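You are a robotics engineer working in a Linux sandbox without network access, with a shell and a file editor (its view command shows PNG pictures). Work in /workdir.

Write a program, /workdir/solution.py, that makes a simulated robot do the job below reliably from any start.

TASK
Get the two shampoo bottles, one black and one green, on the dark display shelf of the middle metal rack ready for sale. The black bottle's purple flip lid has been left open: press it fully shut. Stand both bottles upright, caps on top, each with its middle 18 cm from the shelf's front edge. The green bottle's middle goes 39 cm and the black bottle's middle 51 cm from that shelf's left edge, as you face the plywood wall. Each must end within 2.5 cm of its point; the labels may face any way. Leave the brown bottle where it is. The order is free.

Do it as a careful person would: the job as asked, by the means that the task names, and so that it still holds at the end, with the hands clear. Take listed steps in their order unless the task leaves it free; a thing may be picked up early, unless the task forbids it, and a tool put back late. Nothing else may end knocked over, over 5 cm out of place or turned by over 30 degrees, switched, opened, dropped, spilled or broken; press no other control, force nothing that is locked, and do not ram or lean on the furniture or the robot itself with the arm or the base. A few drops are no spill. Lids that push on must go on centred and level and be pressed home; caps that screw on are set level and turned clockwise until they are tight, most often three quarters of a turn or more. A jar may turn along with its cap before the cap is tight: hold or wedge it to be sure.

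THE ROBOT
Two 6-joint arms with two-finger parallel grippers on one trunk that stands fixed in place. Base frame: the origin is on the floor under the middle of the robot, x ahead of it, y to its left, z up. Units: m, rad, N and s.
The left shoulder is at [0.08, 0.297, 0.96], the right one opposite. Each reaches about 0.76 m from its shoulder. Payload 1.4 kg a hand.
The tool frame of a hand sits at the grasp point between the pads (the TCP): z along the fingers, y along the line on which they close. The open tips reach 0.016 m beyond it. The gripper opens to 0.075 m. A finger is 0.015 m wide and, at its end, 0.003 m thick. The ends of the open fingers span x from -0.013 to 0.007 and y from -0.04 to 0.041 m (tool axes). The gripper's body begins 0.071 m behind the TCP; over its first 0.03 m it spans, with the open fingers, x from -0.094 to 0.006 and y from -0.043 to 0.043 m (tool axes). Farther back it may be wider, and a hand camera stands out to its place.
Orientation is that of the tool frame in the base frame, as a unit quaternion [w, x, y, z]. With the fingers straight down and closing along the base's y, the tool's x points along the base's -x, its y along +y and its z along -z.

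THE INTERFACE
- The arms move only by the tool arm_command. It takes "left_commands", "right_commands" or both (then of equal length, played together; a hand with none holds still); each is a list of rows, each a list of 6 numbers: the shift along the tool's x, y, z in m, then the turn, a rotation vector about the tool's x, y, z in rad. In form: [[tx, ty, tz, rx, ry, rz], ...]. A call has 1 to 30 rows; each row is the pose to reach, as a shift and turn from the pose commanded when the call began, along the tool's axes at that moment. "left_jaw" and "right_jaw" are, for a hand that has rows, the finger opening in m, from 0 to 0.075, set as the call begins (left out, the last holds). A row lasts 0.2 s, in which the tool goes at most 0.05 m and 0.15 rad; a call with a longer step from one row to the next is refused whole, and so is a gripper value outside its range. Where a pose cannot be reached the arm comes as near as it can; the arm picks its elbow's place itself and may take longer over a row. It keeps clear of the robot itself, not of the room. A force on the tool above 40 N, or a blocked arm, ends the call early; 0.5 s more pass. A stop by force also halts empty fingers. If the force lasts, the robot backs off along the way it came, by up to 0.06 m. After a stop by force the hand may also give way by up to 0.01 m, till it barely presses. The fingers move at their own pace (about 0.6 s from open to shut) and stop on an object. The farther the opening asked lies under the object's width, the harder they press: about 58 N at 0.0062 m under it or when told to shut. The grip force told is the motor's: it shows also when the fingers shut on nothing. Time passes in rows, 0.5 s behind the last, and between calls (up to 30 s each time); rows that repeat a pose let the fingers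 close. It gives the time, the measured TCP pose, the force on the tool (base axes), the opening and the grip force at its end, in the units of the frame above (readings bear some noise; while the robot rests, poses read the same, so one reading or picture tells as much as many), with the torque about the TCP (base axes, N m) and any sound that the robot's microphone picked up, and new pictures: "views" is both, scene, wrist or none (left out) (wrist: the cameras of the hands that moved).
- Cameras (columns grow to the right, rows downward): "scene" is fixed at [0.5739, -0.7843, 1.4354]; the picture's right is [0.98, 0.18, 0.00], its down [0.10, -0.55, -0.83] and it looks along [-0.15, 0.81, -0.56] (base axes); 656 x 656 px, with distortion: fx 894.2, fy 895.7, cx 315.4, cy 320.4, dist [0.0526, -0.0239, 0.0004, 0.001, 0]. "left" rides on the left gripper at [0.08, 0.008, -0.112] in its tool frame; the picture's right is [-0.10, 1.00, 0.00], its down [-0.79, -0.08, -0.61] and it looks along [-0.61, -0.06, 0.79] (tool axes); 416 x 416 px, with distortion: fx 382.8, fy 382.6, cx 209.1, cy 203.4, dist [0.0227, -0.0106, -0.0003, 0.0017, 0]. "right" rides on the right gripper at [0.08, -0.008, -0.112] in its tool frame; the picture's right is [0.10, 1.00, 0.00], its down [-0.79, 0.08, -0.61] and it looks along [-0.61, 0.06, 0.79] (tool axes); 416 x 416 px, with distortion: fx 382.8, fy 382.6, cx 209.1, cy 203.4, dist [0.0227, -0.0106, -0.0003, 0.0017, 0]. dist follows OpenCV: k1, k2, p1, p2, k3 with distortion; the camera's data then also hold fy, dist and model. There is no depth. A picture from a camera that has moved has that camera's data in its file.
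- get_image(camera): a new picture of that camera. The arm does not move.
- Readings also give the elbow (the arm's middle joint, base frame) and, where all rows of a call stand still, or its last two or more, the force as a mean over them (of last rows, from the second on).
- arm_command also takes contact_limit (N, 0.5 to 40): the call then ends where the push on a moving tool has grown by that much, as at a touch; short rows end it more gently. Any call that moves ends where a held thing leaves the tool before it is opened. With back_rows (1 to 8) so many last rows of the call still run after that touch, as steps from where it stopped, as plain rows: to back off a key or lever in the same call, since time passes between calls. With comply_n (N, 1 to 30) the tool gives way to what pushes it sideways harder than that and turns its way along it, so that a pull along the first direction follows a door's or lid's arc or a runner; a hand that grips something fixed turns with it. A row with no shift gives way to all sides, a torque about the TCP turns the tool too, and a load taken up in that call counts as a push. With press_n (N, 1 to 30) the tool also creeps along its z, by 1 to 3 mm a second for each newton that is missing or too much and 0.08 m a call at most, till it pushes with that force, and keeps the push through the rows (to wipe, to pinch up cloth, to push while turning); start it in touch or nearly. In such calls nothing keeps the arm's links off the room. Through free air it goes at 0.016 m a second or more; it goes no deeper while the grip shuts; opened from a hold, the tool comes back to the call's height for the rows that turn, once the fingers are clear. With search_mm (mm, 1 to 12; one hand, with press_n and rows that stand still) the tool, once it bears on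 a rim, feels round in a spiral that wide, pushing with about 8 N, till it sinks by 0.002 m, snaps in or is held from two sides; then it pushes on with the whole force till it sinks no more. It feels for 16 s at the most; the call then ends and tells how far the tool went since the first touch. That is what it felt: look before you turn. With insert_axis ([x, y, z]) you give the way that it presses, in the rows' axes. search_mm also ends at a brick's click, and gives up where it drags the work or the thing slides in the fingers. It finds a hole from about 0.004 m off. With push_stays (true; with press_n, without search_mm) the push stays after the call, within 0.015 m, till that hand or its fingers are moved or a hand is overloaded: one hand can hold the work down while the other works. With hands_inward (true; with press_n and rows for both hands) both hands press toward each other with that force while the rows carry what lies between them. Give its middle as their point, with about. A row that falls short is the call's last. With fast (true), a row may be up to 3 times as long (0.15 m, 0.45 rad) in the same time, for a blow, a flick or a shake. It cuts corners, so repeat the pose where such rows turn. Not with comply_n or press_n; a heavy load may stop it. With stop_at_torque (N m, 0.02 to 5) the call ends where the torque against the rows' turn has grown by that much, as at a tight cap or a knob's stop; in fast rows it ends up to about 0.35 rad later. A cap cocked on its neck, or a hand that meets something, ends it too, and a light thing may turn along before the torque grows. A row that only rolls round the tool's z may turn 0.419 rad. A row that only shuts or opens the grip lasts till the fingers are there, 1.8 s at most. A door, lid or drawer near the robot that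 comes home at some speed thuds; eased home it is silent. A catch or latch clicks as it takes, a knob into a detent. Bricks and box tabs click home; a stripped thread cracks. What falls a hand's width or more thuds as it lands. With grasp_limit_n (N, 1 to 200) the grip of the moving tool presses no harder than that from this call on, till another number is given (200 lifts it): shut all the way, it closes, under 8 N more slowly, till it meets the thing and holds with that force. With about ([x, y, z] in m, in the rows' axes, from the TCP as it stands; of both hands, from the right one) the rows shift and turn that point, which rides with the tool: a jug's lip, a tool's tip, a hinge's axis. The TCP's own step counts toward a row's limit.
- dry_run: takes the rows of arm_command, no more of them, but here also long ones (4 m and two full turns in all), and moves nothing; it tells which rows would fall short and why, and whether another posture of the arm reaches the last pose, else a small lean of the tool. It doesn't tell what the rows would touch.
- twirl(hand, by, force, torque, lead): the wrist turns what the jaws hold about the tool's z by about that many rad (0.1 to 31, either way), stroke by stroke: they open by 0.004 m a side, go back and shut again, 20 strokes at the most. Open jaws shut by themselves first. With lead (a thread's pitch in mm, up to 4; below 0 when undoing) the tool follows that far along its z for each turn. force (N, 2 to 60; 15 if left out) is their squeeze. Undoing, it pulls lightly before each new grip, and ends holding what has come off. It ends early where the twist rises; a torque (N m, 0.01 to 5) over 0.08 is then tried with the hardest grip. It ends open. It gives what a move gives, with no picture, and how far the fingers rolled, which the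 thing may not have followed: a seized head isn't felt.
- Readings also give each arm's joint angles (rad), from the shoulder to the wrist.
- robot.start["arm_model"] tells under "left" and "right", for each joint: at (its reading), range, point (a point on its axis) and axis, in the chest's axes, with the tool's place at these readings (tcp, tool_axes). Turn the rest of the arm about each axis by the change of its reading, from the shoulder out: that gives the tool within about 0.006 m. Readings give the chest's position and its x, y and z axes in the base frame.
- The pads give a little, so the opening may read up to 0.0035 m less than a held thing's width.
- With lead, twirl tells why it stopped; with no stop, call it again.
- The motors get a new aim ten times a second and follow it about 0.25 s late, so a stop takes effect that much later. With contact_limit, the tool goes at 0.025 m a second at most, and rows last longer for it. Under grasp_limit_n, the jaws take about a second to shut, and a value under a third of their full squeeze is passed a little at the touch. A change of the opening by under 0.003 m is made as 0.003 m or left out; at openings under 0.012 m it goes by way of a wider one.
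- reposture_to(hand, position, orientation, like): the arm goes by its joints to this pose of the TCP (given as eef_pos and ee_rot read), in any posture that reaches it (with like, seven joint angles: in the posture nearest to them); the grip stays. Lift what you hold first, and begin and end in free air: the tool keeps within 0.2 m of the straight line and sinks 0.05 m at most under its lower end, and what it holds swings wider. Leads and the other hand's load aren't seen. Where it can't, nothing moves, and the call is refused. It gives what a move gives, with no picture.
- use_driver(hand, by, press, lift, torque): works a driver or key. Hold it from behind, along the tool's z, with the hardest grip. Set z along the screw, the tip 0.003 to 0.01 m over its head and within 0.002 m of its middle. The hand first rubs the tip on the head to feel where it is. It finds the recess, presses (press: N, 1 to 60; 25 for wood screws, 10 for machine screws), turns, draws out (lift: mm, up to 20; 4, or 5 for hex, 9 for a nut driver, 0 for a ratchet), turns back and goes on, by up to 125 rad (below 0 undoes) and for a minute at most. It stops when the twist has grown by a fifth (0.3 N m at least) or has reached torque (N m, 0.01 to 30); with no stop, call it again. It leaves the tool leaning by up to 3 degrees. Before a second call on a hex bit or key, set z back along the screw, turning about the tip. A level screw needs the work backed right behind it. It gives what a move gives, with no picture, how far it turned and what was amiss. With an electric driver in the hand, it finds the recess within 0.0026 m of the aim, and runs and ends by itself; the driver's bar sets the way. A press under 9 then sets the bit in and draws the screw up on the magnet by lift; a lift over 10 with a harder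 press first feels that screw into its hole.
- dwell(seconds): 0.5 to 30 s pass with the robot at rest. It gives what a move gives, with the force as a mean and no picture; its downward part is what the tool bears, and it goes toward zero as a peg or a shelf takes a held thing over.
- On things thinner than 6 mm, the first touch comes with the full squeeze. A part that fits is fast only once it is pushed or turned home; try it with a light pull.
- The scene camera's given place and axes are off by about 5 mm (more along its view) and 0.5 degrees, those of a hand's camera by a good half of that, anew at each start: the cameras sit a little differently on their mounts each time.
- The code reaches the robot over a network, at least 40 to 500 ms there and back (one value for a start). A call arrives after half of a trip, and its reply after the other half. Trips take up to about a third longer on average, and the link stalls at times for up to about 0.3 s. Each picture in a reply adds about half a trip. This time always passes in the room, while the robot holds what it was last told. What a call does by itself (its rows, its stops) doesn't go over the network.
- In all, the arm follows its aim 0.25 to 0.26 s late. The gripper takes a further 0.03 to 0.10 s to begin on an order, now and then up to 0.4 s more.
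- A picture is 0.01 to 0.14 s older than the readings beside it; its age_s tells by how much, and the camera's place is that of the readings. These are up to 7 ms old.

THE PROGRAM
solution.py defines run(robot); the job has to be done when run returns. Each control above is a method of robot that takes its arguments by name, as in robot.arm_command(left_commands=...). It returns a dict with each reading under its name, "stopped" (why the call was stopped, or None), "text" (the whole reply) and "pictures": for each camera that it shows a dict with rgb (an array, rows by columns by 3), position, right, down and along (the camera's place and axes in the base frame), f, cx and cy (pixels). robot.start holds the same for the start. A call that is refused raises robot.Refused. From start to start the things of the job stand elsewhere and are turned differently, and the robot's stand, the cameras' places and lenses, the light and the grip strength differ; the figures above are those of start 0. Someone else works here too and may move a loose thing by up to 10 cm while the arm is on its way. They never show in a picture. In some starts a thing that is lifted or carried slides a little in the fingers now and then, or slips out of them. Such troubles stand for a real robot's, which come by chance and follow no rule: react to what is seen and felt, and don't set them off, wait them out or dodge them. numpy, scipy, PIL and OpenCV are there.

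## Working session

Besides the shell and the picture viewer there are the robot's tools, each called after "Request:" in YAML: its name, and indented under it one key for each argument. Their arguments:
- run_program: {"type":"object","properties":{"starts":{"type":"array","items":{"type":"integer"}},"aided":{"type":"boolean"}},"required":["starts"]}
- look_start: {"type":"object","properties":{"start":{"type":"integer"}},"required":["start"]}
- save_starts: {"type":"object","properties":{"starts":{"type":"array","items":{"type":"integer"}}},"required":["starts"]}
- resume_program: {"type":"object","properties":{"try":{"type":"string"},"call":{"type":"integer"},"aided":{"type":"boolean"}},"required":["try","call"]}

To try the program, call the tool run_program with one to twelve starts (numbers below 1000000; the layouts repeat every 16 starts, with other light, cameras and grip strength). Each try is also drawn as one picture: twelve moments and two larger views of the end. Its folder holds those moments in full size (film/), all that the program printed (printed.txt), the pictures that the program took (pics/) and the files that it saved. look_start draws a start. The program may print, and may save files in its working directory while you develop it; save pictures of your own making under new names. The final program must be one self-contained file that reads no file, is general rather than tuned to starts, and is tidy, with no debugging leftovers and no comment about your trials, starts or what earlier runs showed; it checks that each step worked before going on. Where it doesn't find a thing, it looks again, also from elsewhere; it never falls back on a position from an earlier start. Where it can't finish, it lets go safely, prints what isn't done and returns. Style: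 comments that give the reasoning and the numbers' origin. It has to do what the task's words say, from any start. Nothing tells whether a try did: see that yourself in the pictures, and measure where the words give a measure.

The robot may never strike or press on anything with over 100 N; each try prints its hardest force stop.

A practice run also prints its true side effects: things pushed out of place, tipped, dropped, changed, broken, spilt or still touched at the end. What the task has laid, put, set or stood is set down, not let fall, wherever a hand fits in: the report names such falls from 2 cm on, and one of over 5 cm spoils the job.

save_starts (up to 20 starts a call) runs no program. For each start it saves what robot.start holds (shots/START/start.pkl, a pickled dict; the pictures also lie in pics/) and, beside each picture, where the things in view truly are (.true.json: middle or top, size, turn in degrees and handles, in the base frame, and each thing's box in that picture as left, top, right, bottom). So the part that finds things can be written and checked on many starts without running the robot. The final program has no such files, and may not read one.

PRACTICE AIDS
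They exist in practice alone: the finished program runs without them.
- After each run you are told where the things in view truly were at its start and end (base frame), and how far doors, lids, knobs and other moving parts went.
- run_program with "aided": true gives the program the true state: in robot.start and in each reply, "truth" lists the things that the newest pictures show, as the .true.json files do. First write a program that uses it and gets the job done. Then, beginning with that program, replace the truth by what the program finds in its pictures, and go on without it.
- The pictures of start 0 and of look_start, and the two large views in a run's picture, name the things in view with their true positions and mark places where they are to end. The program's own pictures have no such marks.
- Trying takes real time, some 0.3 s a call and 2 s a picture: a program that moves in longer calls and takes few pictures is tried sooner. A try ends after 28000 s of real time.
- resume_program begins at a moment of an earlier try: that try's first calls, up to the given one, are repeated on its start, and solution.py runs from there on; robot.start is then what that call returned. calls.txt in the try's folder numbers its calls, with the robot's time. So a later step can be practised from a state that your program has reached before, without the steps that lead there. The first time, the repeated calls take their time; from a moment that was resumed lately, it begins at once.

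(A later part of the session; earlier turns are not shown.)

```bash
cd /workdir; cat src/c_world.py
```

```text
# ---------------------------------------------------------------------------- the world

# The filter's unknowns and how far each may be off at first.
# An arm: six joint offsets, a shift and a turn of the tool, a shift of the shoulder, a twist that
# belongs to the present posture alone, and the camera's shift on its mount.
JOINT, TOOL, SHOULDER, LOCAL, MOUNT = slice(0, 6), slice(6, 12), slice(12, 15), slice(15, 21), slice(21, 24)
ARM_DOUBT = np.repeat([.02, .04, .008, .02, .008, .002, .006, .002], 3)
# The rack: x, y, z and heading, from about where a robot stands to work at it.
RACK_GUESS, RACK_DOUBT = np.array([0.40, -0.04, 0.60, 0]), np.array([.06, .08, .015, .03])
# A bottle: x, y, height over the shelf, two leans, heading and its lid's angle.
STANDING = np.array([.05, .05, 1e-4, 1e-4, 1e-4, .3, 1e-4])
PLACEMENT, LID_ANGLE = [0, 1, 5], 6
# A held bottle's own hand sees well how far it has slid down, the other hand how it has swung.
# The steps (across, down, degrees of swing) that each tries, and the twist left to its fit.
GRIP_SEARCH = {"own": ((0, -.015, .015), (0, -.036, -.03, -.024, -.018, -.012, -.006, .007), (0,)),
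               "other": ((0, -.02, -.01, .01, .02), (0,), (0, -20, -15, -10, -5, 5, 10, 15, 20))}
GRIP_DOUBT = {"own": (.003, .0005, .006, .005, .015, .005), "other": (.006, .001, .002, .01, .08, .01)}
JUMP_DOUBT = np.array([.04, .04, .03])  # what someone else may do to x, y and heading
SIZES = {"left": 24, "right": 24, "rack": 4, **{name: 7 for name in BOTTLES},
         **{name + " jump": 3 for name in BOTTLES}}
AT = {name: np.arange(end - size, end) for (name, size), end in zip(SIZES.items(), np.cumsum(list(SIZES.values())))}
EDGE_NOISE = 3.0  # pixels; an edge's points err together, so each counts for little
GIRTH_DOUBT = 0.0007  # labels stand off a bottle by up to a millimetre, and gloss eats into its outline

# The rack's sharp edges against the plywood: points, the way to the plywood, the colour before it.
RACK_EDGES = [(np.linspace((SHELF_DEPTH, -.40, 0), (SHELF_DEPTH, .40, 0), 110), (1, 0, 0), "shelf")] + [
    (np.linspace((SHELF_DEPTH, sign * POST_INNER, .02), (SHELF_DEPTH, sign * POST_INNER, .45), 80),
     (0, -sign, 0), "post") for sign in SIDES.values()]


def rack_pose(x):
    return frame(x[AT["rack"][:3]], rot(UP * x[AT["rack"][3]]))


def bottle_pose(x, name, part=BODY):
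    own = x[AT[name]]
    own[PLACEMENT] += x[AT[name + " jump"]]
    pose = frame(own[:3] + UP * x[AT["rack"][2]], rot([*own[3:5], 0]) @ rot(UP * own[5]))
    if part == LID:
        hinge, swing = BOTTLES[name].hinge, rot([-own[LID_ANGLE], 0, 0])
        pose = pose @ frame(hinge - swing @ hinge, swing)
    return pose


class World:
    """An iterated Kalman filter over the arms' errors and the places of the rack and the bottles."""

    def __init__(self, chains):
        self.chains = chains
        doubt = np.concatenate([ARM_DOUBT, ARM_DOUBT, RACK_DOUBT] + [STANDING] * 3 + [JUMP_DOUBT] * 3)
        self.x, self.cov = np.zeros(len(doubt)), np.diag(doubt ** 2)
        self.x[AT["rack"]] = RACK_GUESS
        self.last = {}         # where each hand took its last picture
        self.found = set()     # the bottles that have been seen at all
        self.known = set()     # those that no picture has missed since
        self.rack_points = [0]  # how much of each edge has been seen; the posts join in later
        self.held = None       # the hand, the bottle, and its pose in the tool frame

    def pose(self, name, part=BODY):
        return rack_pose(self.x) if name == "rack" else bottle_pose(self.x, name, part)

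    def doubt(self, name):
        return np.sqrt(np.diag(self.cov)[AT[name]])

    def reset(self, index, value, doubt):
        self.cov[index, :] = self.cov[:, index] = 0
        self.x[index], self.cov[index, index] = value, np.square(doubt)

    def loosen(self, index, doubt):
        self.cov[index, index] += np.square(doubt)

    # -- the arms

    def kinship(self, side, tool):
        """How much of the last picture's own twist still holds at this pose."""
        if side not in self.last:
            return 0.0
        way = twist_to(tool, self.last[side])
        return 0.95 * np.exp(-np.linalg.norm(way[:3]) / 0.2 - np.linalg.norm(way[3:]) / 0.8)

    def true_tool(self, side, tool, q, x=None):
        """Where a tool that reads so truly is, and its twist for each of the arm's unknowns."""
        chain, own = self.chains[side], (self.x if x is None else x)[AT[side]]
        bent, jacobian, _ = chain.forward(q + own[JOINT])
        effect = np.zeros((6, len(own)))
        effect[:, TOOL], effect[:3, SHOULDER] = np.kron(np.eye(2), tool[:3, :3]), np.eye(3)
        effect[:, LOCAL] = np.eye(6) * (self.kinship(side, tool) if x is None else 1)
        pose = twisted(twisted(tool, twist_to(bent, chain.forward(q)[0])), effect @ own)
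        effect[:, JOINT] = jacobian
        return pose, effect

    def camera(self, picture, x):
        """The camera's true pose, and its twist about its own centre for each of the arm's unknowns."""
        tool, effect = self.true_tool(picture.side, picture.tool, picture.q, x)
        camera = tool @ shifted(picture.mount, x[AT[picture.side][MOUNT]])
        effect[:3] += np.cross(effect[3:].T, camera[:3, 3] - tool[:3, 3]).T
        effect[:3, MOUNT] = tool[:3, :3]
        return camera, effect

    # -- fitting a picture

    def expected_edges(self, picture, x, names):
        """For each part of each thing: the points of its outline that should show, and their normals."""
        camera = self.camera(picture, x)[0]
        outlines = {(name, part): picture.outline(camera, bottle_pose(x, name, part), points)
                    for name in names for part, points in enumerate(BOTTLES[name].parts)}
        distance = {name: np.linalg.norm((bottle_pose(x, name) - camera)[:2, 3]) for name in names}
        distance["rack"] = np.inf
        for part, (points, way, _) in enumerate(RACK_EDGES[:len(self.rack_points)]):
            outlines["rack", part] = None, points, picture.normals(camera, place(rack_pose(x), points), np.array(way))
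        edges = {}
        for (name, part), (_, points, normals) in outlines.items():
            pixels = picture.project(camera, place(self.part_pose(x, name, part), points))
            keep = ((pixels > 4) & (pixels < len(picture.hidden) - 5)).all(1)
            for (other, piece), (polygon, _, _) in outlines.items():
                if other != "rack" and distance[other] < distance[name]:
                    keep &= ~inside(polygon, pixels, 4)
                elif other == name != "rack" and piece != part and piece != BODY:
                    keep &= ~inside(polygon, pixels, 1.5)
            if keep.any():
                edges[name, part] = points[keep], normals[keep], pixels[keep]
        return edges

    @staticmethod
    def part_pose(x, name, part):
        return rack_pose(x) if name == "rack" else bottle_pose(x, name, part)

    def linearise(self, picture, x, edges):
        """How far each model point lies beyond its edge, in pixels, and how the unknowns change that."""
        camera, effect = self.camera(picture, x)
        result = {}
        for (name, part), (points, normals, found) in edges.items():
            pose = self.part_pose(x, name, part)
            points = place(pose, points)
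            rays = points - camera[:3, 3]
            seen = rays @ camera[:3, :3]
            push = np.c_[normals, -np.sum(normals * seen[:, :2], 1) / seen[:, 2]] @ camera[:3, :3].T
            push *= picture.data["f"] / seen[:, 2:]
            rows = np.zeros((len(points), len(x)))
            rows[:, AT[picture.side]] = -np.c_[push, np.cross(rays, push)] @ effect
            turn = np.cross(points - self.part_pose(x, name, BODY)[:3, 3], push)
            if name == "rack":
                rows[:, AT[name]] = np.c_[push, turn[:, 2]]
            else:
                rows[:, AT[name][:6]] = np.c_[push, turn]
                rows[:, AT[name + " jump"]] = rows[:, AT[name][PLACEMENT]]
                rows[:, AT["rack"][2]] = push[:, 2]
                if part == LID:
                    rows[:, AT[name][LID_ANGLE]] = -np.cross(points - place(pose, BOTTLES[name].hinge), push) @ pose[:3, 0]
            result[name, part] = np.sum((picture.project(camera, points) - found) * normals, 1), rows
        return result

    def fit(self, picture, x, names):
        """Draws the model onto the picture's edges, looking ever less far for them. Gives the
        unknowns, their covariance and for each part (points that lie on an edge, points that should)."""
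        prior = np.linalg.inv(self.cov)
        steady = self.cov.copy()
        for name in BOTTLES:
            steady[AT[name + " jump"], AT[name + " jump"]] = 0
        reach = {key: 8 + 3 * np.sqrt(np.median(np.sum(rows @ steady * rows, 1)))
                 for key, (_, rows) in self.linearise(picture, x, self.expected_edges(picture, x, names)).items()}
        information, support = prior, {}
        for share in (1, 1, 0.6, 0.35, 0.2, 0.1, 0):
            edges, scale, support = {}, {}, {}
            for (name, part), (points, normals, pixels) in self.expected_edges(picture, x, names).items():
                colours = (RACK_EDGES[part][2], "wood") if name == "rack" else (BOTTLES[name].colours[part], None)
                # From near by, a millimetre is several pixels.
                near = 2 if name == "rack" else max(2, 0.6 / np.linalg.norm(place(bottle_pose(x, name), points.mean(0)) - picture.data["position"]))
                far = int(max(2 + near, share * min(reach.get((name, part), 20), 90 if name == "rack" else 30)))
                found, out = picture.find_edges(pixels, normals, *colours, far)
                support[name, part] = np.array([np.sum(found & (np.abs(out) < near)), picture.shows(pixels).sum()])
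                if found.any():
                    edges[name, part] = points[found], normals[found], (pixels + normals * out[:, None])[found]
                    scale[name, part] = far / 2
            for _ in range(3):
                information, pull = prior.copy(), prior @ (x - self.x)
                for key, (miss, rows) in self.linearise(picture, x, edges).items():
                    weight = 1 / (1 + (miss / scale[key]) ** 2) ** 2 / max(EDGE_NOISE, scale[key]) ** 2
                    information += rows.T @ (weight[:, None] * rows)
                    pull += rows.T @ (weight * miss)
                    if key[0] != "rack":
                        # What the whole outline shares is put down to its girth, as far as that is in doubt.
                        girth = GIRTH_DOUBT * np.linalg.norm(rows[0, AT[key[0]][:3]])
                        shared, total = weight @ rows, weight.sum() + girth ** -2
                        information -= np.outer(shared, shared) / total
                        pull -= shared * (weight @ miss) / total
                x = x - np.linalg.solve(information, pull)
        return x, np.linalg.inv(information), support

    def search(self, picture, x, name):
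        """The place on the shelf at which an upright bottle best explains the colours, or None."""
        bottle, camera = BOTTLES[name], self.camera(picture, x)[0]
        grid = np.stack(np.meshgrid(np.arange(-.04, SHELF_DEPTH + .04, .007), np.arange(-.47, .47, .007), 0), -1)
        feet = place(rack_pose(x), grid.reshape(-1, 3))
        bearing = np.arctan2(camera[1, 3] - feet[:, 1], camera[0, 3] - feet[:, 0])
        facing = np.arctan2(np.sin(bearing) * bottle.half[1], np.cos(bearing) * bottle.half[0])
        score = np.zeros(len(feet))
        for part, levels in enumerate((7, 2)[:len(bottle.parts)]):
            low, high = bottle.rings[part][[0, -1], 2]
            colour = cv2.GaussianBlur(picture.colours[bottle.colours[part]], (0, 0), 2)
            # Three points of each ring face the camera and should have the colour; two lie beside it.
            for height, (angle, size) in itertools.product(low + (np.arange(levels) + .5) / levels * (high - low),
                                                           ((0, 1), (.8, 1), (-.8, 1), (1.57, 1.5), (-1.57, 1.5))):
                points = feet + np.c_[Bottle.rim(facing + angle) * bottle.half * size, np.full(len(feet), height)]
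                pixels = picture.project(camera, points)
                value = sample(colour, pixels[None])[0]
                score += picture.shows(pixels) * (1 + part) * (value - 0.3 if size == 1 else -value)
        return feet[score.argmax(), :2] if score.max() > 5 else None

    def cover(self, picture, name, options):
        """For each set of unknowns: how much more of their own colours than of others a bottle's parts cover."""
        bottle, scores = BOTTLES[name], []
        maps = [picture.colours[colour] for colour in bottle.colours]
        maps[BODY] = maps[BODY] - 0.8 * maps[CAP]
        gains = np.array([cv2.pyrDown((each - 0.45) * (1 - picture.hidden)) for each in maps] + [np.zeros_like(cv2.pyrDown(maps[0]))])
        camera = self.camera(picture, options[0])[0]
        for x in options:
            parts = np.full(gains.shape[1:], len(maps), np.uint8)
            for part, points in enumerate(bottle.parts):
                pixels = picture.project(camera, place(bottle_pose(x, name, part), points)) / 2
                cv2.fillConvexPoly(parts, cv2.convexHull((pixels * 8).astype(np.int32)), part, shift=3)
            scores.append(np.take_along_axis(gains, parts[None], 0).sum())
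        return np.array(scores)

    def search_lid(self, picture, x):
        options = np.tile(x, (34, 1))
        options[:, AT["black"][LID_ANGLE]] = np.arange(0, 170, 5) * DEG
        return options[self.cover(picture, "black", options).argmax()]

    def search_grip(self, picture, view):
        """Finds a held bottle that has slid or swung between the pads by more than the fit would follow."""
        hand, name, grip = self.held
        tool, steps = hand.pose, list(itertools.product(*GRIP_SEARCH[view]))
        grips = [frame(0, rot([0, swing * DEG, 0])) @ shifted(grip, grip[:3, :3] @ (across, 0, down)) for across, down, swing in steps]
        options = np.tile(self.x, (len(grips), 1))
        options[:, AT[name][:6]] = [self.figures(tool @ each) for each in grips]
        scores = self.cover(picture, name, options)
        # Some changes hardly show in the outline, so each has to earn its place.
        scores -= 0.02 * np.abs(scores.max()) * (np.abs(steps) @ (100, 0, 0.1))
        self.held = hand, name, grips[scores.argmax()]

    def search_posts(self, pictures):
        """Slides the rack along the wall till the plywood just fills the space between its rear
        posts. Only then are the posts' edges fitted, since the front posts' look the same."""
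        along = np.arange(-.8, .8, .005)
        wall = place(self.pose("rack"), np.stack(np.broadcast_arrays(SHELF_DEPTH, along, np.arange(.03, .3, .02)[:, None]), -1))
        wood, count = 0, 2
        for picture in pictures:
            pixels = picture.project(self.camera(picture, self.x)[0], wall)
            wood += np.sum(picture.shows(pixels) * sample(picture.colours["wood"] - picture.colours["post"], pixels), 0)
            count += np.sum(picture.shows(pixels), 0)
        away = np.abs(along - along[:, None])
        score = (2.0 * (away < POST_INNER) - (away < POST_INNER + POST_WIDTH)) @ (wood / count)
        self.reset(AT["rack"][[1]], self.x[AT["rack"][1]] + along[score.argmax()], 0.015)
        self.rack_points = [self.rack_points[0], 0, 0]

    def search_heading(self, picture, start, name, names):
        """Fits a bottle that was found anew from all round, and keeps the best heading in start."""
        turn, scores = AT[name + " jump"][[2]], {}
        for degrees in range(-180, 180, 30) if self.x[AT[name][LID_ANGLE]] > 0.2 else range(-90, 90, 30):
            self.reset(turn, degrees * DEG, 0.12)
            start[turn] = degrees * DEG
            scores[degrees] = self.tally(self.fit(picture, start, names)[2], name)
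        # Seen from afar many headings fit about as well; another one has to be clearly better.
        best = max(scores, key=lambda degrees: scores[degrees][0] - 0.5 * scores[degrees][1] - 12 * (degrees != 0))
        self.reset(turn, best * DEG, 0.12)
        start[turn] = best * DEG

    @staticmethod
    def tally(support, name):
        return sum((count for (thing, _), count in support.items() if thing == name), np.zeros(2))

    def figures(self, pose):
        """A bottle's first six unknowns at this pose."""
        lean = np.cross(UP, pose[:3, 2])
        lean /= np.sinc(np.arccos(min(1, pose[2, 2])) / np.pi)
        return [*(pose[:3, 3] - UP * self.x[AT["rack"][2]]), *lean[:2], heading_of(rot(-lean) @ pose[:3, :3])]

    def attach(self, view):
        """Puts the held bottle where its hand is, as doubtful as that and the grip are."""
        hand, name, grip = self.held
        tool, effect = self.true_tool(hand.side, hand.reading, hand.q)
        own, arm = AT[name][:6], AT[hand.side]
        self.reset(own, self.figures(tool @ grip), 0)
        self.reset(AT[name + " jump"], 0, 1e-4)
        # The bottle's twist about its foot for a twist about the TCP.
        about = np.eye(6) + np.kron([[0, 1], [0, 0]], np.cross(np.eye(3), (tool @ grip - tool)[:3, 3]).T)
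        self.cov[own, :] = about @ effect @ self.cov[arm, :]
        self.cov[:, own] = self.cov[:, arm] @ (about @ effect).T
        slack = about @ np.kron(np.eye(2), (tool @ grip)[:3, :3]) * GRIP_DOUBT[view]
        self.cov[np.ix_(own, own)] += slack @ slack.T

    def release(self):
        """Takes the held bottle to stand where its foot is."""
        (hand, name, grip), self.held = self.held, None
        x, y, _, _, _, heading = self.figures(hand.pose @ grip)
        self.reset(AT[name][:6], (x, y, 0, 0, 0, heading), STANDING[:6] / 6)

    def see(self, picture):
        """Takes a picture in. Gives the bottles that it shows for sure."""
        local, keep = AT[picture.side][LOCAL], self.kinship(picture.side, picture.tool)
        self.x[local] *= keep
        self.cov[local, :] *= keep
        self.cov[:, local] *= keep
        self.loosen(local, ARM_DOUBT[LOCAL] * np.sqrt(1 - keep ** 2))
        self.last[picture.side] = picture.tool
        held = self.held and self.held[1]
        if held:
            view = "own" if self.held[0].side == picture.side else "other"
            self.search_grip(picture, view)
            self.attach(view)

        def sure(name, least=25):
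            fitting, shown = self.tally(support, name)
            return fitting >= max(least, 0.55 * shown)

        # First each bottle is followed from where it stood; one that isn't there is searched for.
        names = self.known | {held} - {None}
        x, cov, support = self.fit(picture, self.x, names)
        missed = {name for name in names if self.tally(support, name)[1] >= max(70, 3 * self.tally(support, name)[0])}
        start, fresh = x.copy(), set()
        for name in BOTTLES:
            own, jump = AT[name], AT[name + " jump"]
            if name != held and (not sure(name) or np.linalg.norm(x[jump[:2]]) > 0.015):
                start[own], start[jump] = self.x[own], 0
                spot = self.search(picture, x, name)
                if spot is not None:
                    if name not in self.found:
                        self.reset(own[PLACEMENT], [*spot, 0], STANDING[PLACEMENT] / 10)
                        start[own] = self.x[own]
                    start[jump[:2]] = spot - start[own[:2]]
                    fresh.add(name)
        names |= fresh
        for name in fresh:
            if name not in self.known or np.linalg.norm(start[AT[name + " jump"][:2]]) > 0.015:
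                self.search_heading(picture, start, name, names)
        unsure_lid = "black" in names and self.doubt("black")[LID_ANGLE] > 0.4
        if unsure_lid:
            start = self.search_lid(picture, start)
        if fresh or unsure_lid:
            x, cov, support = self.fit(picture, start, names)
        seen = {name for name in names if sure(name, 40 if name in fresh else 25)}
        if any(self.tally(support, name)[0] for name in names - seen):
            start = x.copy()
            for name in names - seen:
                start[AT[name]], start[AT[name + " jump"]] = self.x[AT[name]], self.x[AT[name + " jump"]]
            x, cov, support = self.fit(picture, start, seen)
        self.x, self.cov, self.support = x, (cov + cov.T) / 2, support

        # A jump too small to be told from none is taken as none, which ties the pictures together.
        self.jumps = {}
        for name in sorted(BOTTLES, key=self.jump_size):
            jump, own = AT[name + " jump"], AT[name][PLACEMENT]
            self.jumps[name] = self.jump_size(name)
            if name not in seen or (name in self.known and self.jump_size(name) < 16):
                gain = self.cov[:, jump] @ np.linalg.inv(self.cov[np.ix_(jump, jump)])
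                self.x, self.cov = self.x - gain @ self.x[jump], self.cov - gain @ self.cov[jump]
            else:
                self.x[own] += self.x[jump]
                self.cov[own] += self.cov[jump]
                self.cov[:, own] += self.cov[:, jump]
            self.reset(jump, 0, JUMP_DOUBT)
        self.found |= seen
        self.known = (self.known - missed) | seen
        self.rack_points = [count + support.get(("rack", part), [0])[0] for part, count in enumerate(self.rack_points)]
        if held in seen:
            self.held = self.held[0], held, np.linalg.inv(self.held[0].pose) @ self.pose(held)
        return seen

    def jump_size(self, name):
        """The square of a bottle's jump in standard deviations."""
        jump = AT[name + " jump"]
        return self.x[jump] @ np.linalg.solve(self.cov[np.ix_(jump, jump)], self.x[jump])
```

```bash
cd /workdir; cat src/d_hands.py src/e_plans.py
```

```text
# ---------------------------------------------------------------------------- the hands

WIDE = 0.075                    # the fingers' full opening
TIP = np.array([.002, 0, .016])  # the end of the shut fingers, in the tool frame
STIFFNESS = np.array([80, 80, 80, 10, 10, 10.0])  # N m/rad, from how far each joint gives under a push
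FRICTION = np.array([4, 13, 8, 9, 5, 6]) * 1e-3  # rad by which each joint trails its aim
FAST, SLOW, CREEP = 0.025, 0.008, 0.003  # m for each row of 0.2 s


def between(first, second, step):
    """Poses on the straight way, the second one last. A turn of 4 rad counts as 1 m."""
    way = twist_to(second, first)
    count = max(1, int(np.ceil(max(np.linalg.norm(way[:3]), np.linalg.norm(way[3:]) / 4) / step)))
    return [twisted(first, way * (k + 1) / count) for k in range(count)]


class Hand:
    """One arm: what it was told, what it reads, and how to bring it to a true pose."""

    def __init__(self, robot, world, side):
        self.robot, self.world, self.side, self.chain = robot, world, side, world.chains[side]
        self.gain = white_balance(robot.start["pictures"][side]["rgb"])
        self.read(robot.start)
        self.aim, self.picture = self.reading, None
        self.load = 0.0  # the weight that the arm is to bear

    def read(self, reply):
        self.reply, self.reading = reply, read_pose(reply, self.side)
        self.q = np.array(reply[self.side + "_joint angles"])[Chain.JOINTS]
        self.opening = reply[self.side + "_finger_gap"]

    @property
    def pose(self):
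        return self.world.true_tool(self.side, self.reading, self.q)[0]

    def solve(self, goal, q=None):
        """The reading and the joint angles at which the tool truly has this pose, or None twice."""
        reading = goal
        for _ in range(3):
            q = self.chain.inverse(reading, q, strict=False)
            reading = twisted(reading, twist_to(goal, self.world.true_tool(self.side, reading, q)[0]))
        q = self.chain.inverse(reading, q)
        return (None, None) if q is None else (reading, q)

    def send(self, aims, opening=None, **options):
        """Plays aims as rows, 30 to a call. The options' pictures are taken after the last."""
        for first in range(0, len(aims), 30):
            part, back = aims[first:first + 30], np.linalg.inv(self.aim)
            call = {self.side + "_commands": [[*map(float, place(back, aim[:3, 3])), *map(float, rotvec((back @ aim)[:3, :3]))]
                                              for aim in part], **options}
            if opening is not None:
                call[self.side + "_jaw"] = float(opening)
            if first + 30 < len(aims):
                call.pop("views", None)
            self.read(self.robot.arm_command(**call))
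            self.aim = part[-1]
            if self.reply["stopped"]:
                self.aim = self.reading
                raise Setback(f"the {self.side} arm was stopped: {self.reply['stopped']}")

    def rows_through(self, goals, step, friction=FRICTION):
        """Aims that take the tool through true poses. Each joint's aim leads by what its friction
        costs in the way it is turning, and by what the load bends it."""
        aims, reading, q, turning = [self.aim], self.reading, self.chain.inverse(self.reading, self.q, strict=False), 0
        for goal in goals:
            start, reading = reading, self.solve(goal, q)[0]
            if reading is None:
                raise Setback(f"the {self.side} hand cannot reach {goal[:3, 3].round(2)}")
            for pose in between(start, reading, step):
                last, q = q, self.chain.inverse(pose, q, strict=False)
                turning = np.clip(turning + (q - last) / 0.004, -1, 1)
                lead = self.chain.forward(q)[1] @ (friction * turning) + self.give(q, UP * self.load)
                aims += between(aims[-1], twisted(pose, lead), min(0.035, 2 * step))
        return aims[1:]

    def give(self, q, force, point=(0, 0, 0)):
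        """By what twist the aim has to lead for the soft joints to push with this force at a point of the tool."""
        pose, jacobian, _ = self.chain.forward(q)
        torques = jacobian.T @ np.r_[force, np.cross(pose[:3, :3] @ point, force)]
        return twist_to(self.chain.forward(q + torques / STIFFNESS)[0], pose)

    def go(self, *goals, step=FAST, opening=None):
        self.send(self.rows_through(goals, step), opening)

    def trim(self, goal, tolerance=0.0025):
        """Makes up for what the last move fell short, urging joints that stick ever harder."""
        for urge in (1.1, 1.5, 2.0):
            miss = twist_to(goal, self.pose)
            if np.linalg.norm(miss[:3]) < tolerance and np.linalg.norm(miss[3:]) < 8 * tolerance:
                break
            self.send(self.rows_through([goal], SLOW, urge * FRICTION))

    def weigh(self, goal):
        """Learns the load from how far under its goal the hand has come to rest."""
        self.load = np.clip(self.load + 0.5 * (goal - self.pose)[2, 3] / self.give(self.q, UP)[2], 2, 6)

    def look(self, *goals, step=FAST, opening=None):
        """Goes through the goals, lets the arm's swing die down and takes a picture into the world."""
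        aims = self.rows_through(goals, step)
        self.send(aims + [(aims or [self.aim])[-1]] * 3, opening, views="wrist")
        first, self.picture = self.picture is None, Picture(self.reply, self.side, self.gain)
        if first:
            self.world.reset(AT[self.side][MOUNT], *self.picture.mount_shift(ARM_DOUBT[MOUNT]))
        if self.world.held and self.world.held[0] is not self:
            holder = self.world.held[0]
            self.picture.hide(place(np.linalg.inv(self.pose) @ holder.pose, hand_points(holder.opening)))
        return self.world.see(self.picture)

    def set_fingers(self, opening, **options):
        self.send([self.aim] * 3, opening, **options)


# ---------------------------------------------------------------------------- keeping clear

def box_points(low, high, step):
    """Points on a box's faces, at most a step apart."""
    grid = np.stack(np.meshgrid(*(np.linspace(a, b, 2 + int((b - a) / step)) for a, b in zip(low, high))), -1).reshape(-1, 3)
    return grid[((grid == low) | (grid == high)).any(1)]


# The hand in its tool frame, from its data and from pictures. A finger is a wedge: for each
# level z, how far it reaches along -x and how thick it is. Then body, motors and camera.
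FINGER_POINTS = np.unique(np.vstack([box_points((reach, 0, z), (.007, thickness, z), .012) for z, reach, thickness in (
    (.016, -.007, .0035), (.003, -.016, .0055), (-.010, -.028, .008), (-.026, -.047, .0145),
    (-.040, -.080, .020), (-.055, -.094, .022))]), axis=0)
HAND_POINTS = np.vstack([box_points((-.094, -.043, -.101), (.006, .043, -.071), .018),
                         box_points((-.075, -.032, -.25), (-.011, .032, -.11), .05),
                         box_points((-.13, -.032, -.23), (-.08, .032, -.165), .05),
                         box_points((.03, -.018, -.125), (.09, .018, -.10), .02)])
ROOM = 0.03  # a gap that is wide enough, whatever the arm's error


def hand_points(opening):
    finger = FINGER_POINTS + (0, opening / 2, 0)
    return np.vstack([finger, finger * (1, -1, 1), HAND_POINTS])


def gaps(poses, points, boxes):
    """For each pose the least distance from its points to boxes (pose, low, high, radius of the
    upright edges). Below 0 they are inside one."""
    points, least = np.vstack([place(pose, points) for pose in poses]), np.inf
    for pose, low, high, radius in boxes:
        local = (points - pose[:3, 3]) @ pose[:3, :3]
        out = np.maximum(low - local, local - high)
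        flat = out[:, :2] + radius
        side = np.hypot(*np.maximum(flat, 0).T) + np.minimum(flat.max(1), 0) - radius
        least = np.minimum(least, np.hypot(np.maximum(side, 0), np.maximum(out[:, 2], 0))
                           + np.minimum(np.maximum(side, out[:, 2]), 0))
    return least.reshape(len(poses), -1).min(1)


def along(corners, step=0.015):
    return corners[:1] + [pose for ends in zip(corners, corners[1:]) for pose in between(*ends, step)]


def pinch(corners, points, boxes):
    """By how much a way is narrower than ROOM or, near a tight end, than that end. It is
    infinite where the way all but touches something."""
    poses = along(corners)
    gap, far = gaps(poses, points, boxes), 0.003 * np.arange(len(poses))
    if gap.min() < min(0.004, gap[0] - 0.002):
        return np.inf
    return max(0, np.max(np.min([np.full(len(gap), ROOM), gap[0] + far, gap[-1] + far[::-1]], 0) - gap) - 0.002)


def raised(pose, height):
    return shifted(pose, UP * max(0, height - pose[2, 3]))


class Planner:
    """Finds grips and ways that the arms reach and that keep clear of everything."""
    # The heights of the TCP over a bottle's foot: on the body or, where the fingers' thick
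    # roots would meet a neighbour, higher up on the cap.
    GRIP_HEIGHTS = (0.168, 0.186, 0.198)
    CARRY_HEIGHT = 0.014  # low, so that a bottle that slips out lands on its foot
    RUN_IN = 0.09         # this far from its grip the fingers are clear of the bottle

    def __init__(self, world, hands):
        self.world, self.hands = world, hands

    def furniture(self, hand):
        """The rack's sides and wall, the robot's own table, and the other hand."""
        rack, other = self.world.pose("rack"), next(each for each in self.hands.values() if each is not hand)
        return [(rack, (-.01, POST_INNER - .005, -1), (1, 1, 1), 0), (rack, (-.01, -1, -1), (1, .005 - POST_INNER, 1), 0),
                (rack, (SHELF_DEPTH - .005, -1, -1), (1, 1, 1), 0), (np.eye(4), (-1, -1, 0), (.16, 1, .92), 0),
                (other.pose, (-.14, -.07, -.26), (.09, .07, .02), 0)]

    def bottles(self, but=None):
        return [(self.world.pose(name, part), points.min(0), points.max(0), 0.016)
                for name in self.world.found - {but} for part, points in enumerate(BOTTLES[name].parts)]

    def reaches(self, hand, poses, bend=0.87):
        """Whether the arm gets to all poses with travel to spare, its forearm clear of the posts.
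        An elbow bent by 0.87 rad leaves 25 mm of reach, for the aim's lead and for new pictures."""
        q, links = None, []
        for pose in poses:
            q = hand.solve(pose, q)[1]
            if q is None or np.min(np.abs(q[:, None] - hand.chain.range)) < 0.06 or q[2] < bend:
                return False
            joints = hand.chain.forward(q)[2]
            links += [*np.linspace(joints[2], joints[3], 6), joints[4]]
        return gaps([np.eye(4)], links, self.furniture(hand)[:3])[0] > 0.06

    def way(self, hand, goal, opening):
        """The corners of the empty hand's way to the goal: straight if there is room, else over the bottles."""
        start, points = hand.pose, hand_points(max(opening, hand.opening))
        boxes = self.furniture(hand) + self.bottles()
        ways = [[start, goal]] + [[start, shifted(raised(start, height), (-back, 0, 0)), raised(goal, height), goal]
                                  for back in (0, 0.05) for height in (0.88, 0.93, 0.98)]
        for narrow, way in sorted(((pinch(way, points, boxes), way) for way in ways), key=lambda option: option[0]):
            if narrow < np.inf and self.reaches(hand, along(way, 0.08)[1:], 0.5):
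                return way[1:]
        raise Setback(f"the {hand.side} hand has no clear way to {goal[:3, 3].round(2)}")

    def run_in(self, hand, tool, bend=0.7):
        """The roomiest way into a grip, which is also one out of it: the room, the opening, the way back."""
        boxes, level = self.furniture(hand) + self.bottles(), np.cross(UP, tool[:3, 1])
        level *= -np.sign(level @ tool[:3, 2])
        options = []
        for opening, slope in itertools.product((WIDE, 0.06, 0.052, 0.046), (40, 65, 90, 10)):
            back = self.RUN_IN * (level * np.cos(slope * DEG) + UP * np.sin(slope * DEG))
            room = gaps(along([shifted(tool, back), tool]), hand_points(opening), boxes).min()
            options.append((min(room, 0.011), opening, back))
            if room >= 0.011 and self.reaches(hand, [shifted(tool, back)], bend):
                return options[-1]
        return next((option for option in sorted(options, key=lambda option: -option[0])
                     if self.reaches(hand, [shifted(tool, option[2])], bend)), (-1, *options[0][1:]))

    def carry(self, hand, name, grip, spot):
        """The best way on which to carry a bottle, held at the tool pose grip of its own frame, to a spot:
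        the bottle's poses at its corners, or None. The bottle may turn on its way."""
        now, rack = self.world.pose(name), self.world.pose("rack")
        height = UP * (rack[2, 3] + self.CARRY_HEIGHT)
        start, heading = upright(now[:3, 3] * (1, 1, 0) + height, heading_of(now)), heading_of(now)
        spot = spot * (1, 1, 0) + height
        boxes = self.furniture(hand) + self.bottles(but=name)
        points = np.vstack([BOTTLES[name].parts[BODY][::2], place(grip, hand_points(2 * BOTTLES[name].half[1]))])
        detours = sorted((place(rack, (x, y, self.CARRY_HEIGHT)) for x in np.arange(.04, .3, .05) for y in np.arange(-.3, .33, .05)),
                         key=lambda via: np.linalg.norm(via - start[:3, 3]) + np.linalg.norm(via - spot))[:24]
        best = np.inf, None
        for turn in np.array([0, 15, -15, 30, -30, 45, -45, 60, -60]) * DEG:
            end = upright(spot, heading + turn)
            tight = max(0, 0.015 - gaps([end], points, boxes)[0])  # the fingers have to open there
            if tight > min(best[0], 0.01) or not self.reaches(hand, [end @ grip]):
                continue
            for way in [[start, end]] + [[start, upright(via, heading + turn / 2), end] for via in detours]:
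                narrow = tight + pinch(way, points, boxes)
                if narrow < best[0] - 0.002 and self.reaches(hand, [pose @ grip for pose in along(way, 0.08)]):
                    best = narrow, way
                if best[0] < 0.002:
                    return best[1]
        return best[1]

    def move(self, name, spot, failed=()):
        """The hand, the grip, the opening and the run-in with which a bottle gets to a spot, or None."""
        bottle, options = self.world.pose(name), []
        for (side, hand), turn, pitch, height in itertools.product(self.hands.items(), (0, np.pi), (50, 42, 57, 30, 15), self.GRIP_HEIGHTS):
            grip = hand_pose((0, 0, height), pitch * DEG, turn)
            if self.reaches(hand, [bottle @ grip]):
                room, opening, back = self.run_in(hand, bottle @ grip)
                # Room counts most; then the nearer arm, the low grip, and a pitch that reaches far.
                # One failure may be chance; after more, something else is tried.
                cost = (-1000 * room - 5 * SIDES[side] * (bottle[1, 3] + spot[1]) + 50 * height + abs(pitch - 50) / 20)
                cost += sum(0.3 * (each is hand) + 0.5 * np.allclose(tried, grip) for each, tried in failed[1:])
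                if room > 0.001:
                    options.append((cost, hand, grip, opening, back))
        for _, hand, grip, opening, back in sorted(options, key=lambda option: option[0]):
            if self.carry(hand, name, grip, spot):
                return hand, grip, opening, back
        return None
```

```bash
cd /workdir; cat src/f_job.py src/wrap.py; cat mk.sh show.sh
```

```text
# ---------------------------------------------------------------------------- the job

class Job:
    ON_SPOT = 0.013  # about half of what the task allows, the rest being left to the pictures' error
    WEIGHT = 3.6     # N, a first guess for a full bottle
    SQUEEZE = 40     # N: keeps a bottle from swinging between the pads, and does it no harm
    ROUNDS = 24      # steps in all: three are needed, the rest is for slips and for things being moved

    def __init__(self, robot):
        self.world = World({side: Chain(robot.start, side) for side in SIDES})
        self.hands = {side: Hand(robot, self.world, side) for side in SIDES}
        self.plan = Planner(self.world, self.hands)
        self.surveyed, self.lid_shut, self.lid_tries = False, False, 0
        self.failed_grips = []
        self.in_view = set()  # the bottles seen since a hand last worked in the rack

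    # -- looking

    def look_from(self, hand, goal, opening=WIDE):
        return hand.look(*self.plan.way(hand, goal, opening), opening=opening)

    def survey(self):
        """Finds the rack and the bottles from just before the robot, where the hands are clear of any rack."""
        world, pictures = self.world, []
        world.reset(AT["black"][[LID_ANGLE]], 80 * DEG, 0.5)
        for hand in self.hands.values():
            hand.go(frame((0.24, hand.pose[1, 3], 1.0), hand.pose[:3, :3]), opening=WIDE)
        for (pitch, inward), (side, sign) in itertools.product(((38, 0), (14, 0), (12, 28)), SIDES.items()):
            self.hands[side].look(hand_pose((0.24, sign * 0.2, 0.98), pitch * DEG, -sign * inward * DEG))
            pictures.append(self.hands[side].picture)
        world.search_posts(pictures)
        for inward in (3, 12, 22):
            for count, (side, sign) in zip(world.rack_points[1:], SIDES.items()):
                if count < 25:
                    post = place(world.pose("rack"), (SHELF_DEPTH, sign * POST_INNER, 0))
                    bearing = np.arctan2(post[1] - sign * 0.2, post[0] - 0.12)
                    self.look_from(self.hands[side], hand_pose((0.23, sign * 0.2, 0.98), 32 * DEG, bearing - sign * inward * DEG))
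        if world.rack_points[0] < 60 or min(world.rack_points[1:]) < 15:
            raise Setback("the rack's rear edge and posts were not found")
        self.surveyed = True

    def overlook(self, hand, point, side=0.28):
        """Looks at a point of the shelf from outside the rack, where the hand leaves the other one room."""
        position = np.array([0.21, SIDES[hand.side] * side, 1.0])
        camera = position + (-0.1, 0, 0)
        return self.look_from(hand, hand_pose(position, 14 * DEG, np.arctan2(*(point - camera)[1::-1]) + SIDES[hand.side] * 0.08))

    def overview(self):
        """Takes both hands out of the rack and looks till both bottles have been seen."""
        rack, self.in_view = self.world.pose("rack"), set()
        for hand in sorted(self.hands.values(), key=lambda hand: -hand.pose[0, 3]):
            self.in_view |= self.overlook(hand, place(rack, (0.15, 0, 0)))
        for (side, y), hand in itertools.product(((0.28, 0.22), (0.28, -0.22), (0.17, 0.1), (0.17, -0.1)), self.hands.values()):
            if self.in_view >= set(SPOTS):
                return
            self.in_view |= self.overlook(hand, place(rack, (0.15, SIDES[hand.side] * y, 0)), side)

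    def sight(self, hand, name, before, *goals, step=SLOW):
        """Goes on and checks with a new picture that a bottle still stands where the step was planned for."""
        hand.look(*goals, step=step)
        change = twist_to(self.world.pose(name), before)
        if name not in self.world.known or np.linalg.norm(change[:2]) > 0.015 or abs(change[5]) > 0.2:
            raise Setback(f"the {name} bottle is not where it was")

    # -- the lid

    def lid_hand(self):
        """The hand, and its axes in the bottle's frame, that get at the lid from most nearly above."""
        bottle = self.world.pose("black")
        for pitch, side, turn in itertools.product(range(12, 50, 7), sorted(SIDES, key=lambda side: -SIDES[side] * bottle[1, 3]), (0, np.pi)):
            hand, axes = self.hands[side], hand_pose(0, pitch * DEG, turn)[:3, :3]
            poses = [bottle @ frame((0, y, z) - axes @ TIP, axes) for y, z in ((.045, .27), (.045, .235), (-.01, .23), (-.01, .2))]
            boxes = self.plan.furniture(hand) + self.plan.bottles(but="black")
            if self.plan.reaches(hand, poses) and gaps(poses[:3], hand_points(0), boxes).min() > 0.008:
                return hand, axes
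        return None, None

    def shut_lid(self, hand, axes):
        """Folds the lid over with the shut fingers and presses it down till it clicks."""
        world, lid = self.world, AT["black"][[LID_ANGLE]]
        before = world.pose("black")

        def tip_at(y, z, x=0.0):
            return world.pose("black") @ frame((x, y, z) - axes @ TIP, axes)

        hand.go(*self.plan.way(hand, tip_at(.01, .29, -.08 * np.sign(axes[0, 2])), 0), opening=0)
        self.sight(hand, "black", before)
        note('lid view', hand, 'black')
        if world.x[lid] > 25 * DEG:
            # The lid stands 35 mm above its hinge. Pushed near its end it folds; pushed in its
            # lower half it would tip the bottle, so the tip's height is checked with a picture.
            hand.go(*self.plan.way(hand, tip_at(.045, .27), 0))
            self.sight(hand, "black", before, tip_at(.045, .239))
            hand.trim(tip_at(.045, .239))
            note('prefold', hand, 'black', tip_at(.045, .239))
            world.reset(lid, 55 * DEG, 0.5)
            self.sight(hand, "black", before, tip_at(.012, .239), step=CREEP)
            note('fold1', hand, 'black', tip_at(.012, .239))
            if world.x[lid] > 72 * DEG:
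                hand.go(tip_at(.03, .245), tip_at(.03, .27), step=CREEP)
                raise Setback("the lid did not fold")
            world.reset(lid, 15 * DEG, 0.2)
            self.sight(hand, "black", before, tip_at(0, .235), tip_at(-.009, .231), step=CREEP)
        else:
            hand.go(*self.plan.way(hand, tip_at(-.009, .26), 0))
            self.sight(hand, "black", before, tip_at(-.009, .234))
        note('fold2', hand, 'black', tip_at(-.009, .231))
        # 9 mm from the middle the push has a good lever, and still passes through the bottle's foot.
        hand.go(tip_at(-.009, .221), step=CREEP)
        rest = hand.aim
        for force in range(6, 38, 3):
            hand.send(between(hand.aim, twisted(rest, hand.give(hand.q, -UP * force, TIP)), 0.005))
            if "click" in (hand.reply.get("heard") or ""):
                self.lid_shut = True
                break
        note(f'press{force}', hand, 'black', tip_at(-.009, .2196))
        hand.send(between(hand.aim, rest, SLOW))
        world.reset(lid, 3 * DEG, 0.1)
        self.sight(hand, "black", before, tip_at(-.009, .26))

    # -- the bottles

    def spot(self, name):
        return place(self.world.pose("rack"), SPOTS[name])

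    def miss(self, name):
        return np.linalg.norm((self.world.pose(name)[:3, 3] - self.spot(name))[:2])

    def other(self, hand):
        return next(each for each in self.hands.values() if each is not hand)

    def grasp(self, name, hand, grip, opening, back):
        world, before = self.world, self.world.pose(name)

        def goal(share):
            return shifted(world.pose(name) @ grip, back * share)

        # A look from over the bottles first, since someone may have moved them.
        above = raised(goal(1), before[2, 3] + 0.27) @ frame(0, rot([0, min(0.35, np.arccos(-grip[2, 2])), 0]))
        hand.go(*self.plan.way(hand, above, opening), opening=opening)
        self.sight(hand, name, before)
        hand.go(*self.plan.way(hand, goal(1), opening), step=2 * SLOW)
        for share in (1, 0.5, 0):
            self.sight(hand, name, before, goal(share))
            hand.trim(goal(share))
            note(f'in{share}', hand, name, goal(share))
            if gaps([goal(share / 2)], hand_points(opening), self.plan.bottles(but=name))[0] < -0.002:
                raise Setback(f"something stands too near the {name} bottle")
        hand.set_fingers(0, grasp_limit_n=self.SQUEEZE)
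        if not self.feels(hand, name):
            raise Setback(f"the fingers did not shut on the {name} bottle")
        # The flat pads have centred the bottle and turned it to themselves.
        inner = np.linalg.inv(hand.pose) @ world.pose(name)
        swing = rot([0, rotvec(inner[:3, :3] @ grip[:3, :3])[1], 0])
        world.held = hand, name, frame(inner[:3, 3] * (1, 0, 1), swing @ grip[:3, :3].T)

    @staticmethod
    def feels(hand, name):
        return abs(hand.opening - 2 * BOTTLES[name].half[1]) < 0.007

    def held_at(self, pose):
        """The tool's pose that gives the held bottle this one."""
        return pose @ np.linalg.inv(self.world.held[2])

    def carry(self, name, hand, spot):
        """Carries in legs of 2 cm. A bottle that slides down onto the shelf takes the load off the
        soft arm, which then rises; so it is noticed before it has been dragged over."""
        world = self.world
        self.overlook(self.other(hand), (world.pose(name)[:3, 3] + spot) / 2)
        first = checked = np.linalg.inv(world.held[2])
        way = self.plan.carry(hand, name, first, spot)
        if way is None:
            raise Setback(f"the {name} bottle's way is blocked")
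        legs, hand.load = along(way, 0.02), self.WEIGHT
        for count, pose in enumerate(legs):
            opening, goal = hand.opening, self.held_at(pose)
            hand.go(goal, step=SLOW if count else CREEP)
            note(f'leg{count}', hand, None, goal)
            jolted = abs(hand.opening - opening) > 0.0008
            if jolted or (hand.pose - goal)[2, 3] > 0.005 or (len(legs) - 1 - count) % 3 == 0 or not count:
                jolted |= name not in hand.look()
                if jolted or np.linalg.norm((np.linalg.inv(world.held[2]) - checked)[:3, 3]) > 0.006:
                    self.overlook(self.other(hand), world.pose(name)[:3, 3])
                    checked, jolted = np.linalg.inv(world.held[2]), True
                grip = np.linalg.inv(world.held[2])
                note(f'  held tcp{grip[:3,3]*1000} z{world.x[AT[name][2]]*1000:.1f} {world.x[AT[name][3:5]]/DEG}', hand, name)
                slip = twist_to(grip, first)
                if not self.feels(hand, name) or abs(slip[0]) > 0.01 or abs(slip[4]) > 0.1 or grip[2, 3] > max(0.192, first[2, 3] + 0.005):
                    raise Setback(f"the {name} bottle has slipped in the fingers")
            if jolted:
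                hand.go(self.held_at(pose), step=CREEP)
            elif count:
                hand.weigh(goal)

    def set_down(self):
        """Stands the held bottle where its foot is, and backs the hand off it."""
        world, (hand, name, _) = self.world, self.world.held
        for _ in range(4):
            x, y, height, *lean, heading = world.figures(hand.pose @ world.held[2])
            note(f'down z{height*1000:.1f} {np.array(lean)/DEG}', hand, name)
            if not hand.load and np.linalg.norm(lean) < 3 * DEG and height > -0.012:
                break
            # Without its lead for the load the arm sinks till the shelf bears the bottle. A
            # height far under the shelf's means that it still hangs.
            foot = upright((x, y, world.pose("rack")[2, 3] + min(0, height)), heading)
            hand.go(self.held_at(foot), step=CREEP)
            hand.load = 0
            hand.look(self.held_at(shifted(foot, -UP * 0.002)), step=CREEP)
            if np.linalg.norm(world.x[AT[name][3:5]]) > 3 * DEG:
                self.overlook(self.other(hand), foot[:3, 3])
        self.let_go(hand)

    def let_go(self, hand):
        hand.load = 0
        if self.world.held:
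            self.world.release()
        _, opening, back = self.plan.run_in(hand, hand.pose)
        hand.go(hand.pose, step=CREEP)
        hand.set_fingers(opening)
        hand.go(shifted(hand.pose, back), step=SLOW)

    def move(self, name, spot):
        """Takes a bottle to a spot, if there is a way. Says whether there was."""
        plan = self.plan.move(name, spot, self.failed_grips)
        print('PLAN', name, plan and (plan[0].side, plan[1][2, 3] * 1000, round(np.arccos(-plan[1][2, 2]) / DEG), plan[2], plan[3] * 1000))
        if plan:
            self.failed_grips.append(plan[:2])
            self.grasp(name, *plan)
            self.failed_grips.clear()
            self.carry(name, plan[0], spot)
            self.set_down()
        return bool(plan)

    # -- the whole

    def undone(self):
        jobs = [] if self.lid_shut else ["the black bottle's lid is not shut"]
        for name in SPOTS:
            if name not in self.in_view:
                jobs.append(f"the {name} bottle is not seen standing on the shelf")
            elif self.miss(name) > self.ON_SPOT:
                jobs.append(f"the {name} bottle stands {100 * self.miss(name):.1f} cm from its spot")
        return jobs

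    def step(self):
        """Does the first thing that is left to do and can be done. Says whether there was one."""
        if not self.lid_shut and self.lid_tries < 5 and "black" in self.in_view:
            hand, axes = self.lid_hand()
            if hand:
                self.lid_tries += 1
                self.shut_lid(hand, axes)
                return True
        waiting = [name for name in ("black", "green") if name in self.in_view and self.miss(name) > self.ON_SPOT]
        if any(self.move(name, self.spot(name)) for name in waiting):
            return True
        # Each may be in the other's way, or out of reach of an arm that reaches its spot.
        rack = self.world.pose("rack")
        return any(self.move(name, place(rack, (x, SPOTS[name][1] * out, 0))) for (x, out), name
                   in itertools.product(((0.09, 1), (0.09, 3), (0.2, 3), (0.09, -1)), waiting)
                   if np.linalg.norm(place(rack, (x, SPOTS[name][1] * out, 0)) - self.world.pose(name)[:3, 3]) > 0.04)

    def recover(self):
        """After a setback: leaves nothing in the fingers and no hand among the bottles."""
        if self.world.held:
            hand, name, _ = self.world.held
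            if self.feels(hand, name):
                self.set_down()
            else:
                self.let_go(hand)
        for hand in self.hands.values():
            if self.surveyed and gaps([hand.pose], hand_points(hand.opening), self.plan.bottles())[0] < ROOM:
                if hand.opening > 0.02:
                    self.let_go(hand)
                else:
                    hand.go(shifted(hand.pose, UP * 0.04), step=SLOW)

    def work(self):
        for _ in range(self.ROUNDS):
            try:
                self.recover()
                if not self.surveyed:
                    self.survey()
                self.overview()
                if not self.undone() or not self.step():
                    return
            except Setback as setback:
                print(f"Starting the step again: {setback}.")
        self.recover()
        self.overview()


def run(robot):
    job = Job(robot)
    job.work()
    print("Not done: " + "; ".join(job.undone()) + "." if job.undone() else "Done.")


# ======== development wrapper (not part of the final program)
import pickle, time, traceback
np.set_printoptions(precision=1, suppress=True, linewidth=200)
LOG = []; SAID = set()
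import builtins
OUT = open('dev.txt', 'w')
def print(*a, **k):
    builtins.print(*a, **k, file=OUT); OUT.flush()
    if a and str(a[0]).startswith(('Not', 'Done', 'Trace', 'calls', 'Starting')) and str(a[0]) not in SAID: builtins.print(*a, **k); SAID.add(str(a[0]))
def things(r):
    out = {}
    for o in r.get('truth') or []:
        n = o['name']
        if n == 'shampoo bottle': n = 'black' if max(o['size']) > 0.209 else 'green'
        elif n == 'conditioner bottle': n = 'brown'
        elif 'shelf' in n: n = 'shelf'
        elif n == 'flip lid': n = 'blacklid' if o['pivot'][2] > 0.809 else 'greenlid'
        out[n] = o
    return out
class Spy:
    def __init__(s, robot):
        s.r = robot; s.start = robot.start; s.Refused = robot.Refused; LOG.append(('start', {}, robot.start)); s.T = things(robot.start); s.n = 0
    def __getattr__(s, name):
        f = getattr(s.r, name)
        def g(**kw):
            r = f(**kw); s.n += 1; LOG.append((name, kw, r)); s.T.update(things(r))
            if r.get('stopped') or r.get('heard'): print(f'  #{s.n} t={r.get("time_s")} STOP={r.get("stopped")} heard={r.get("heard")}')
            return r
        return g
_see = World.see
def see(W, pic):
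    pre = pickle.dumps((W.x, W.cov, W.last, W.known, W.held and (W.held[0].side, W.held[1], W.held[2], W.held[0].reading, W.held[0].q)))
    seen = _see(W, pic); LOG.append(('see', pic.side, (pre, W.x.copy(), set(W.known), seen))); T = SPY.T
    rk = W.pose('rack'); s = ''
    o = np.array(T['shelf']['top']) + [-.178, .001, 0] if 'shelf' in T else None
    for n in BOTTLES:
        if n in seen:
            p = place(np.linalg.inv(rk), W.pose(n) @ [0, 0, .105, 1])[:3] if 0 else place(np.linalg.inv(rk) @ W.pose(n), [0, 0, BOTTLES[n].rings[0][-1, 2] * 0 + .105])
            s += f" {n[:3]}{(p[:2] * 1000).round().astype(int)}y{W.x[AT[n][5]] / DEG:.0f}"
            if n in T and o is not None: s += f"e{(p - (np.array(T[n]['centre']) - o))[:2] * 1000}"
    d = {}
    for (n, p), c in W.support.items():
        k = n[:3] if n != 'rack' else f'r{p}'; d[k] = d.get(k, 0) + c
    print(f"#{SPY.n} see {pic.side[0]}{s} lid{W.x[AT['black'][6]] / DEG:.0f}/{T.get('blacklid', {}).get('now')} |", ' '.join(f'{k}:{c[0]}/{c[1]}' for k, c in d.items() if c[1]), 'J', [int(W.jumps[n]) for n in BOTTLES])
    return seen
World.see = see
def note(tag, hand=None, name=None, goal=None):
    T = SPY.T; s = f'#{SPY.n} {tag}'
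    if goal is not None: w = twist_to(hand.pose, goal); s += f" d{w[:3] * 1000}{w[3:] / DEG}"
    if hand is not None and hand.load: s += f" W{hand.load:.1f} gap{hand.opening * 1000:.1f}"
    if name in T: s += f" T{(np.array(T[name]['centre']) * 1000).round().astype(int)} tilt{T[name].get('tilt')}" + (f" lid{T.get('blacklid', {}).get('now')}" if name == 'black' else '')
    print(s)
_run = run
def run(robot):
    global SPY
    SPY = Spy(robot); t = time.time()
    try: _run(SPY)
    except Exception: print(traceback.format_exc())
    pickle.dump(LOG, open('log.pkl', 'wb'))
    print('calls', SPY.n, 'pictures', sum(l[0] == 'see' for l in LOG), 'real', round(time.time() - t))
#!/bin/bash
# usage: mk.sh extra.py... ; builds a development solution.py
cd /workdir; cat src/[a-f]_*.py "$@" src/wrap.py > solution.py; python3 -m py_compile solution.py
#!/bin/bash
sed 's/  */ /g; s/\[ /[/g; s/ \]/]/g' /workdir/runs/$1/dev.txt | cut -c1-${2:-190}
```

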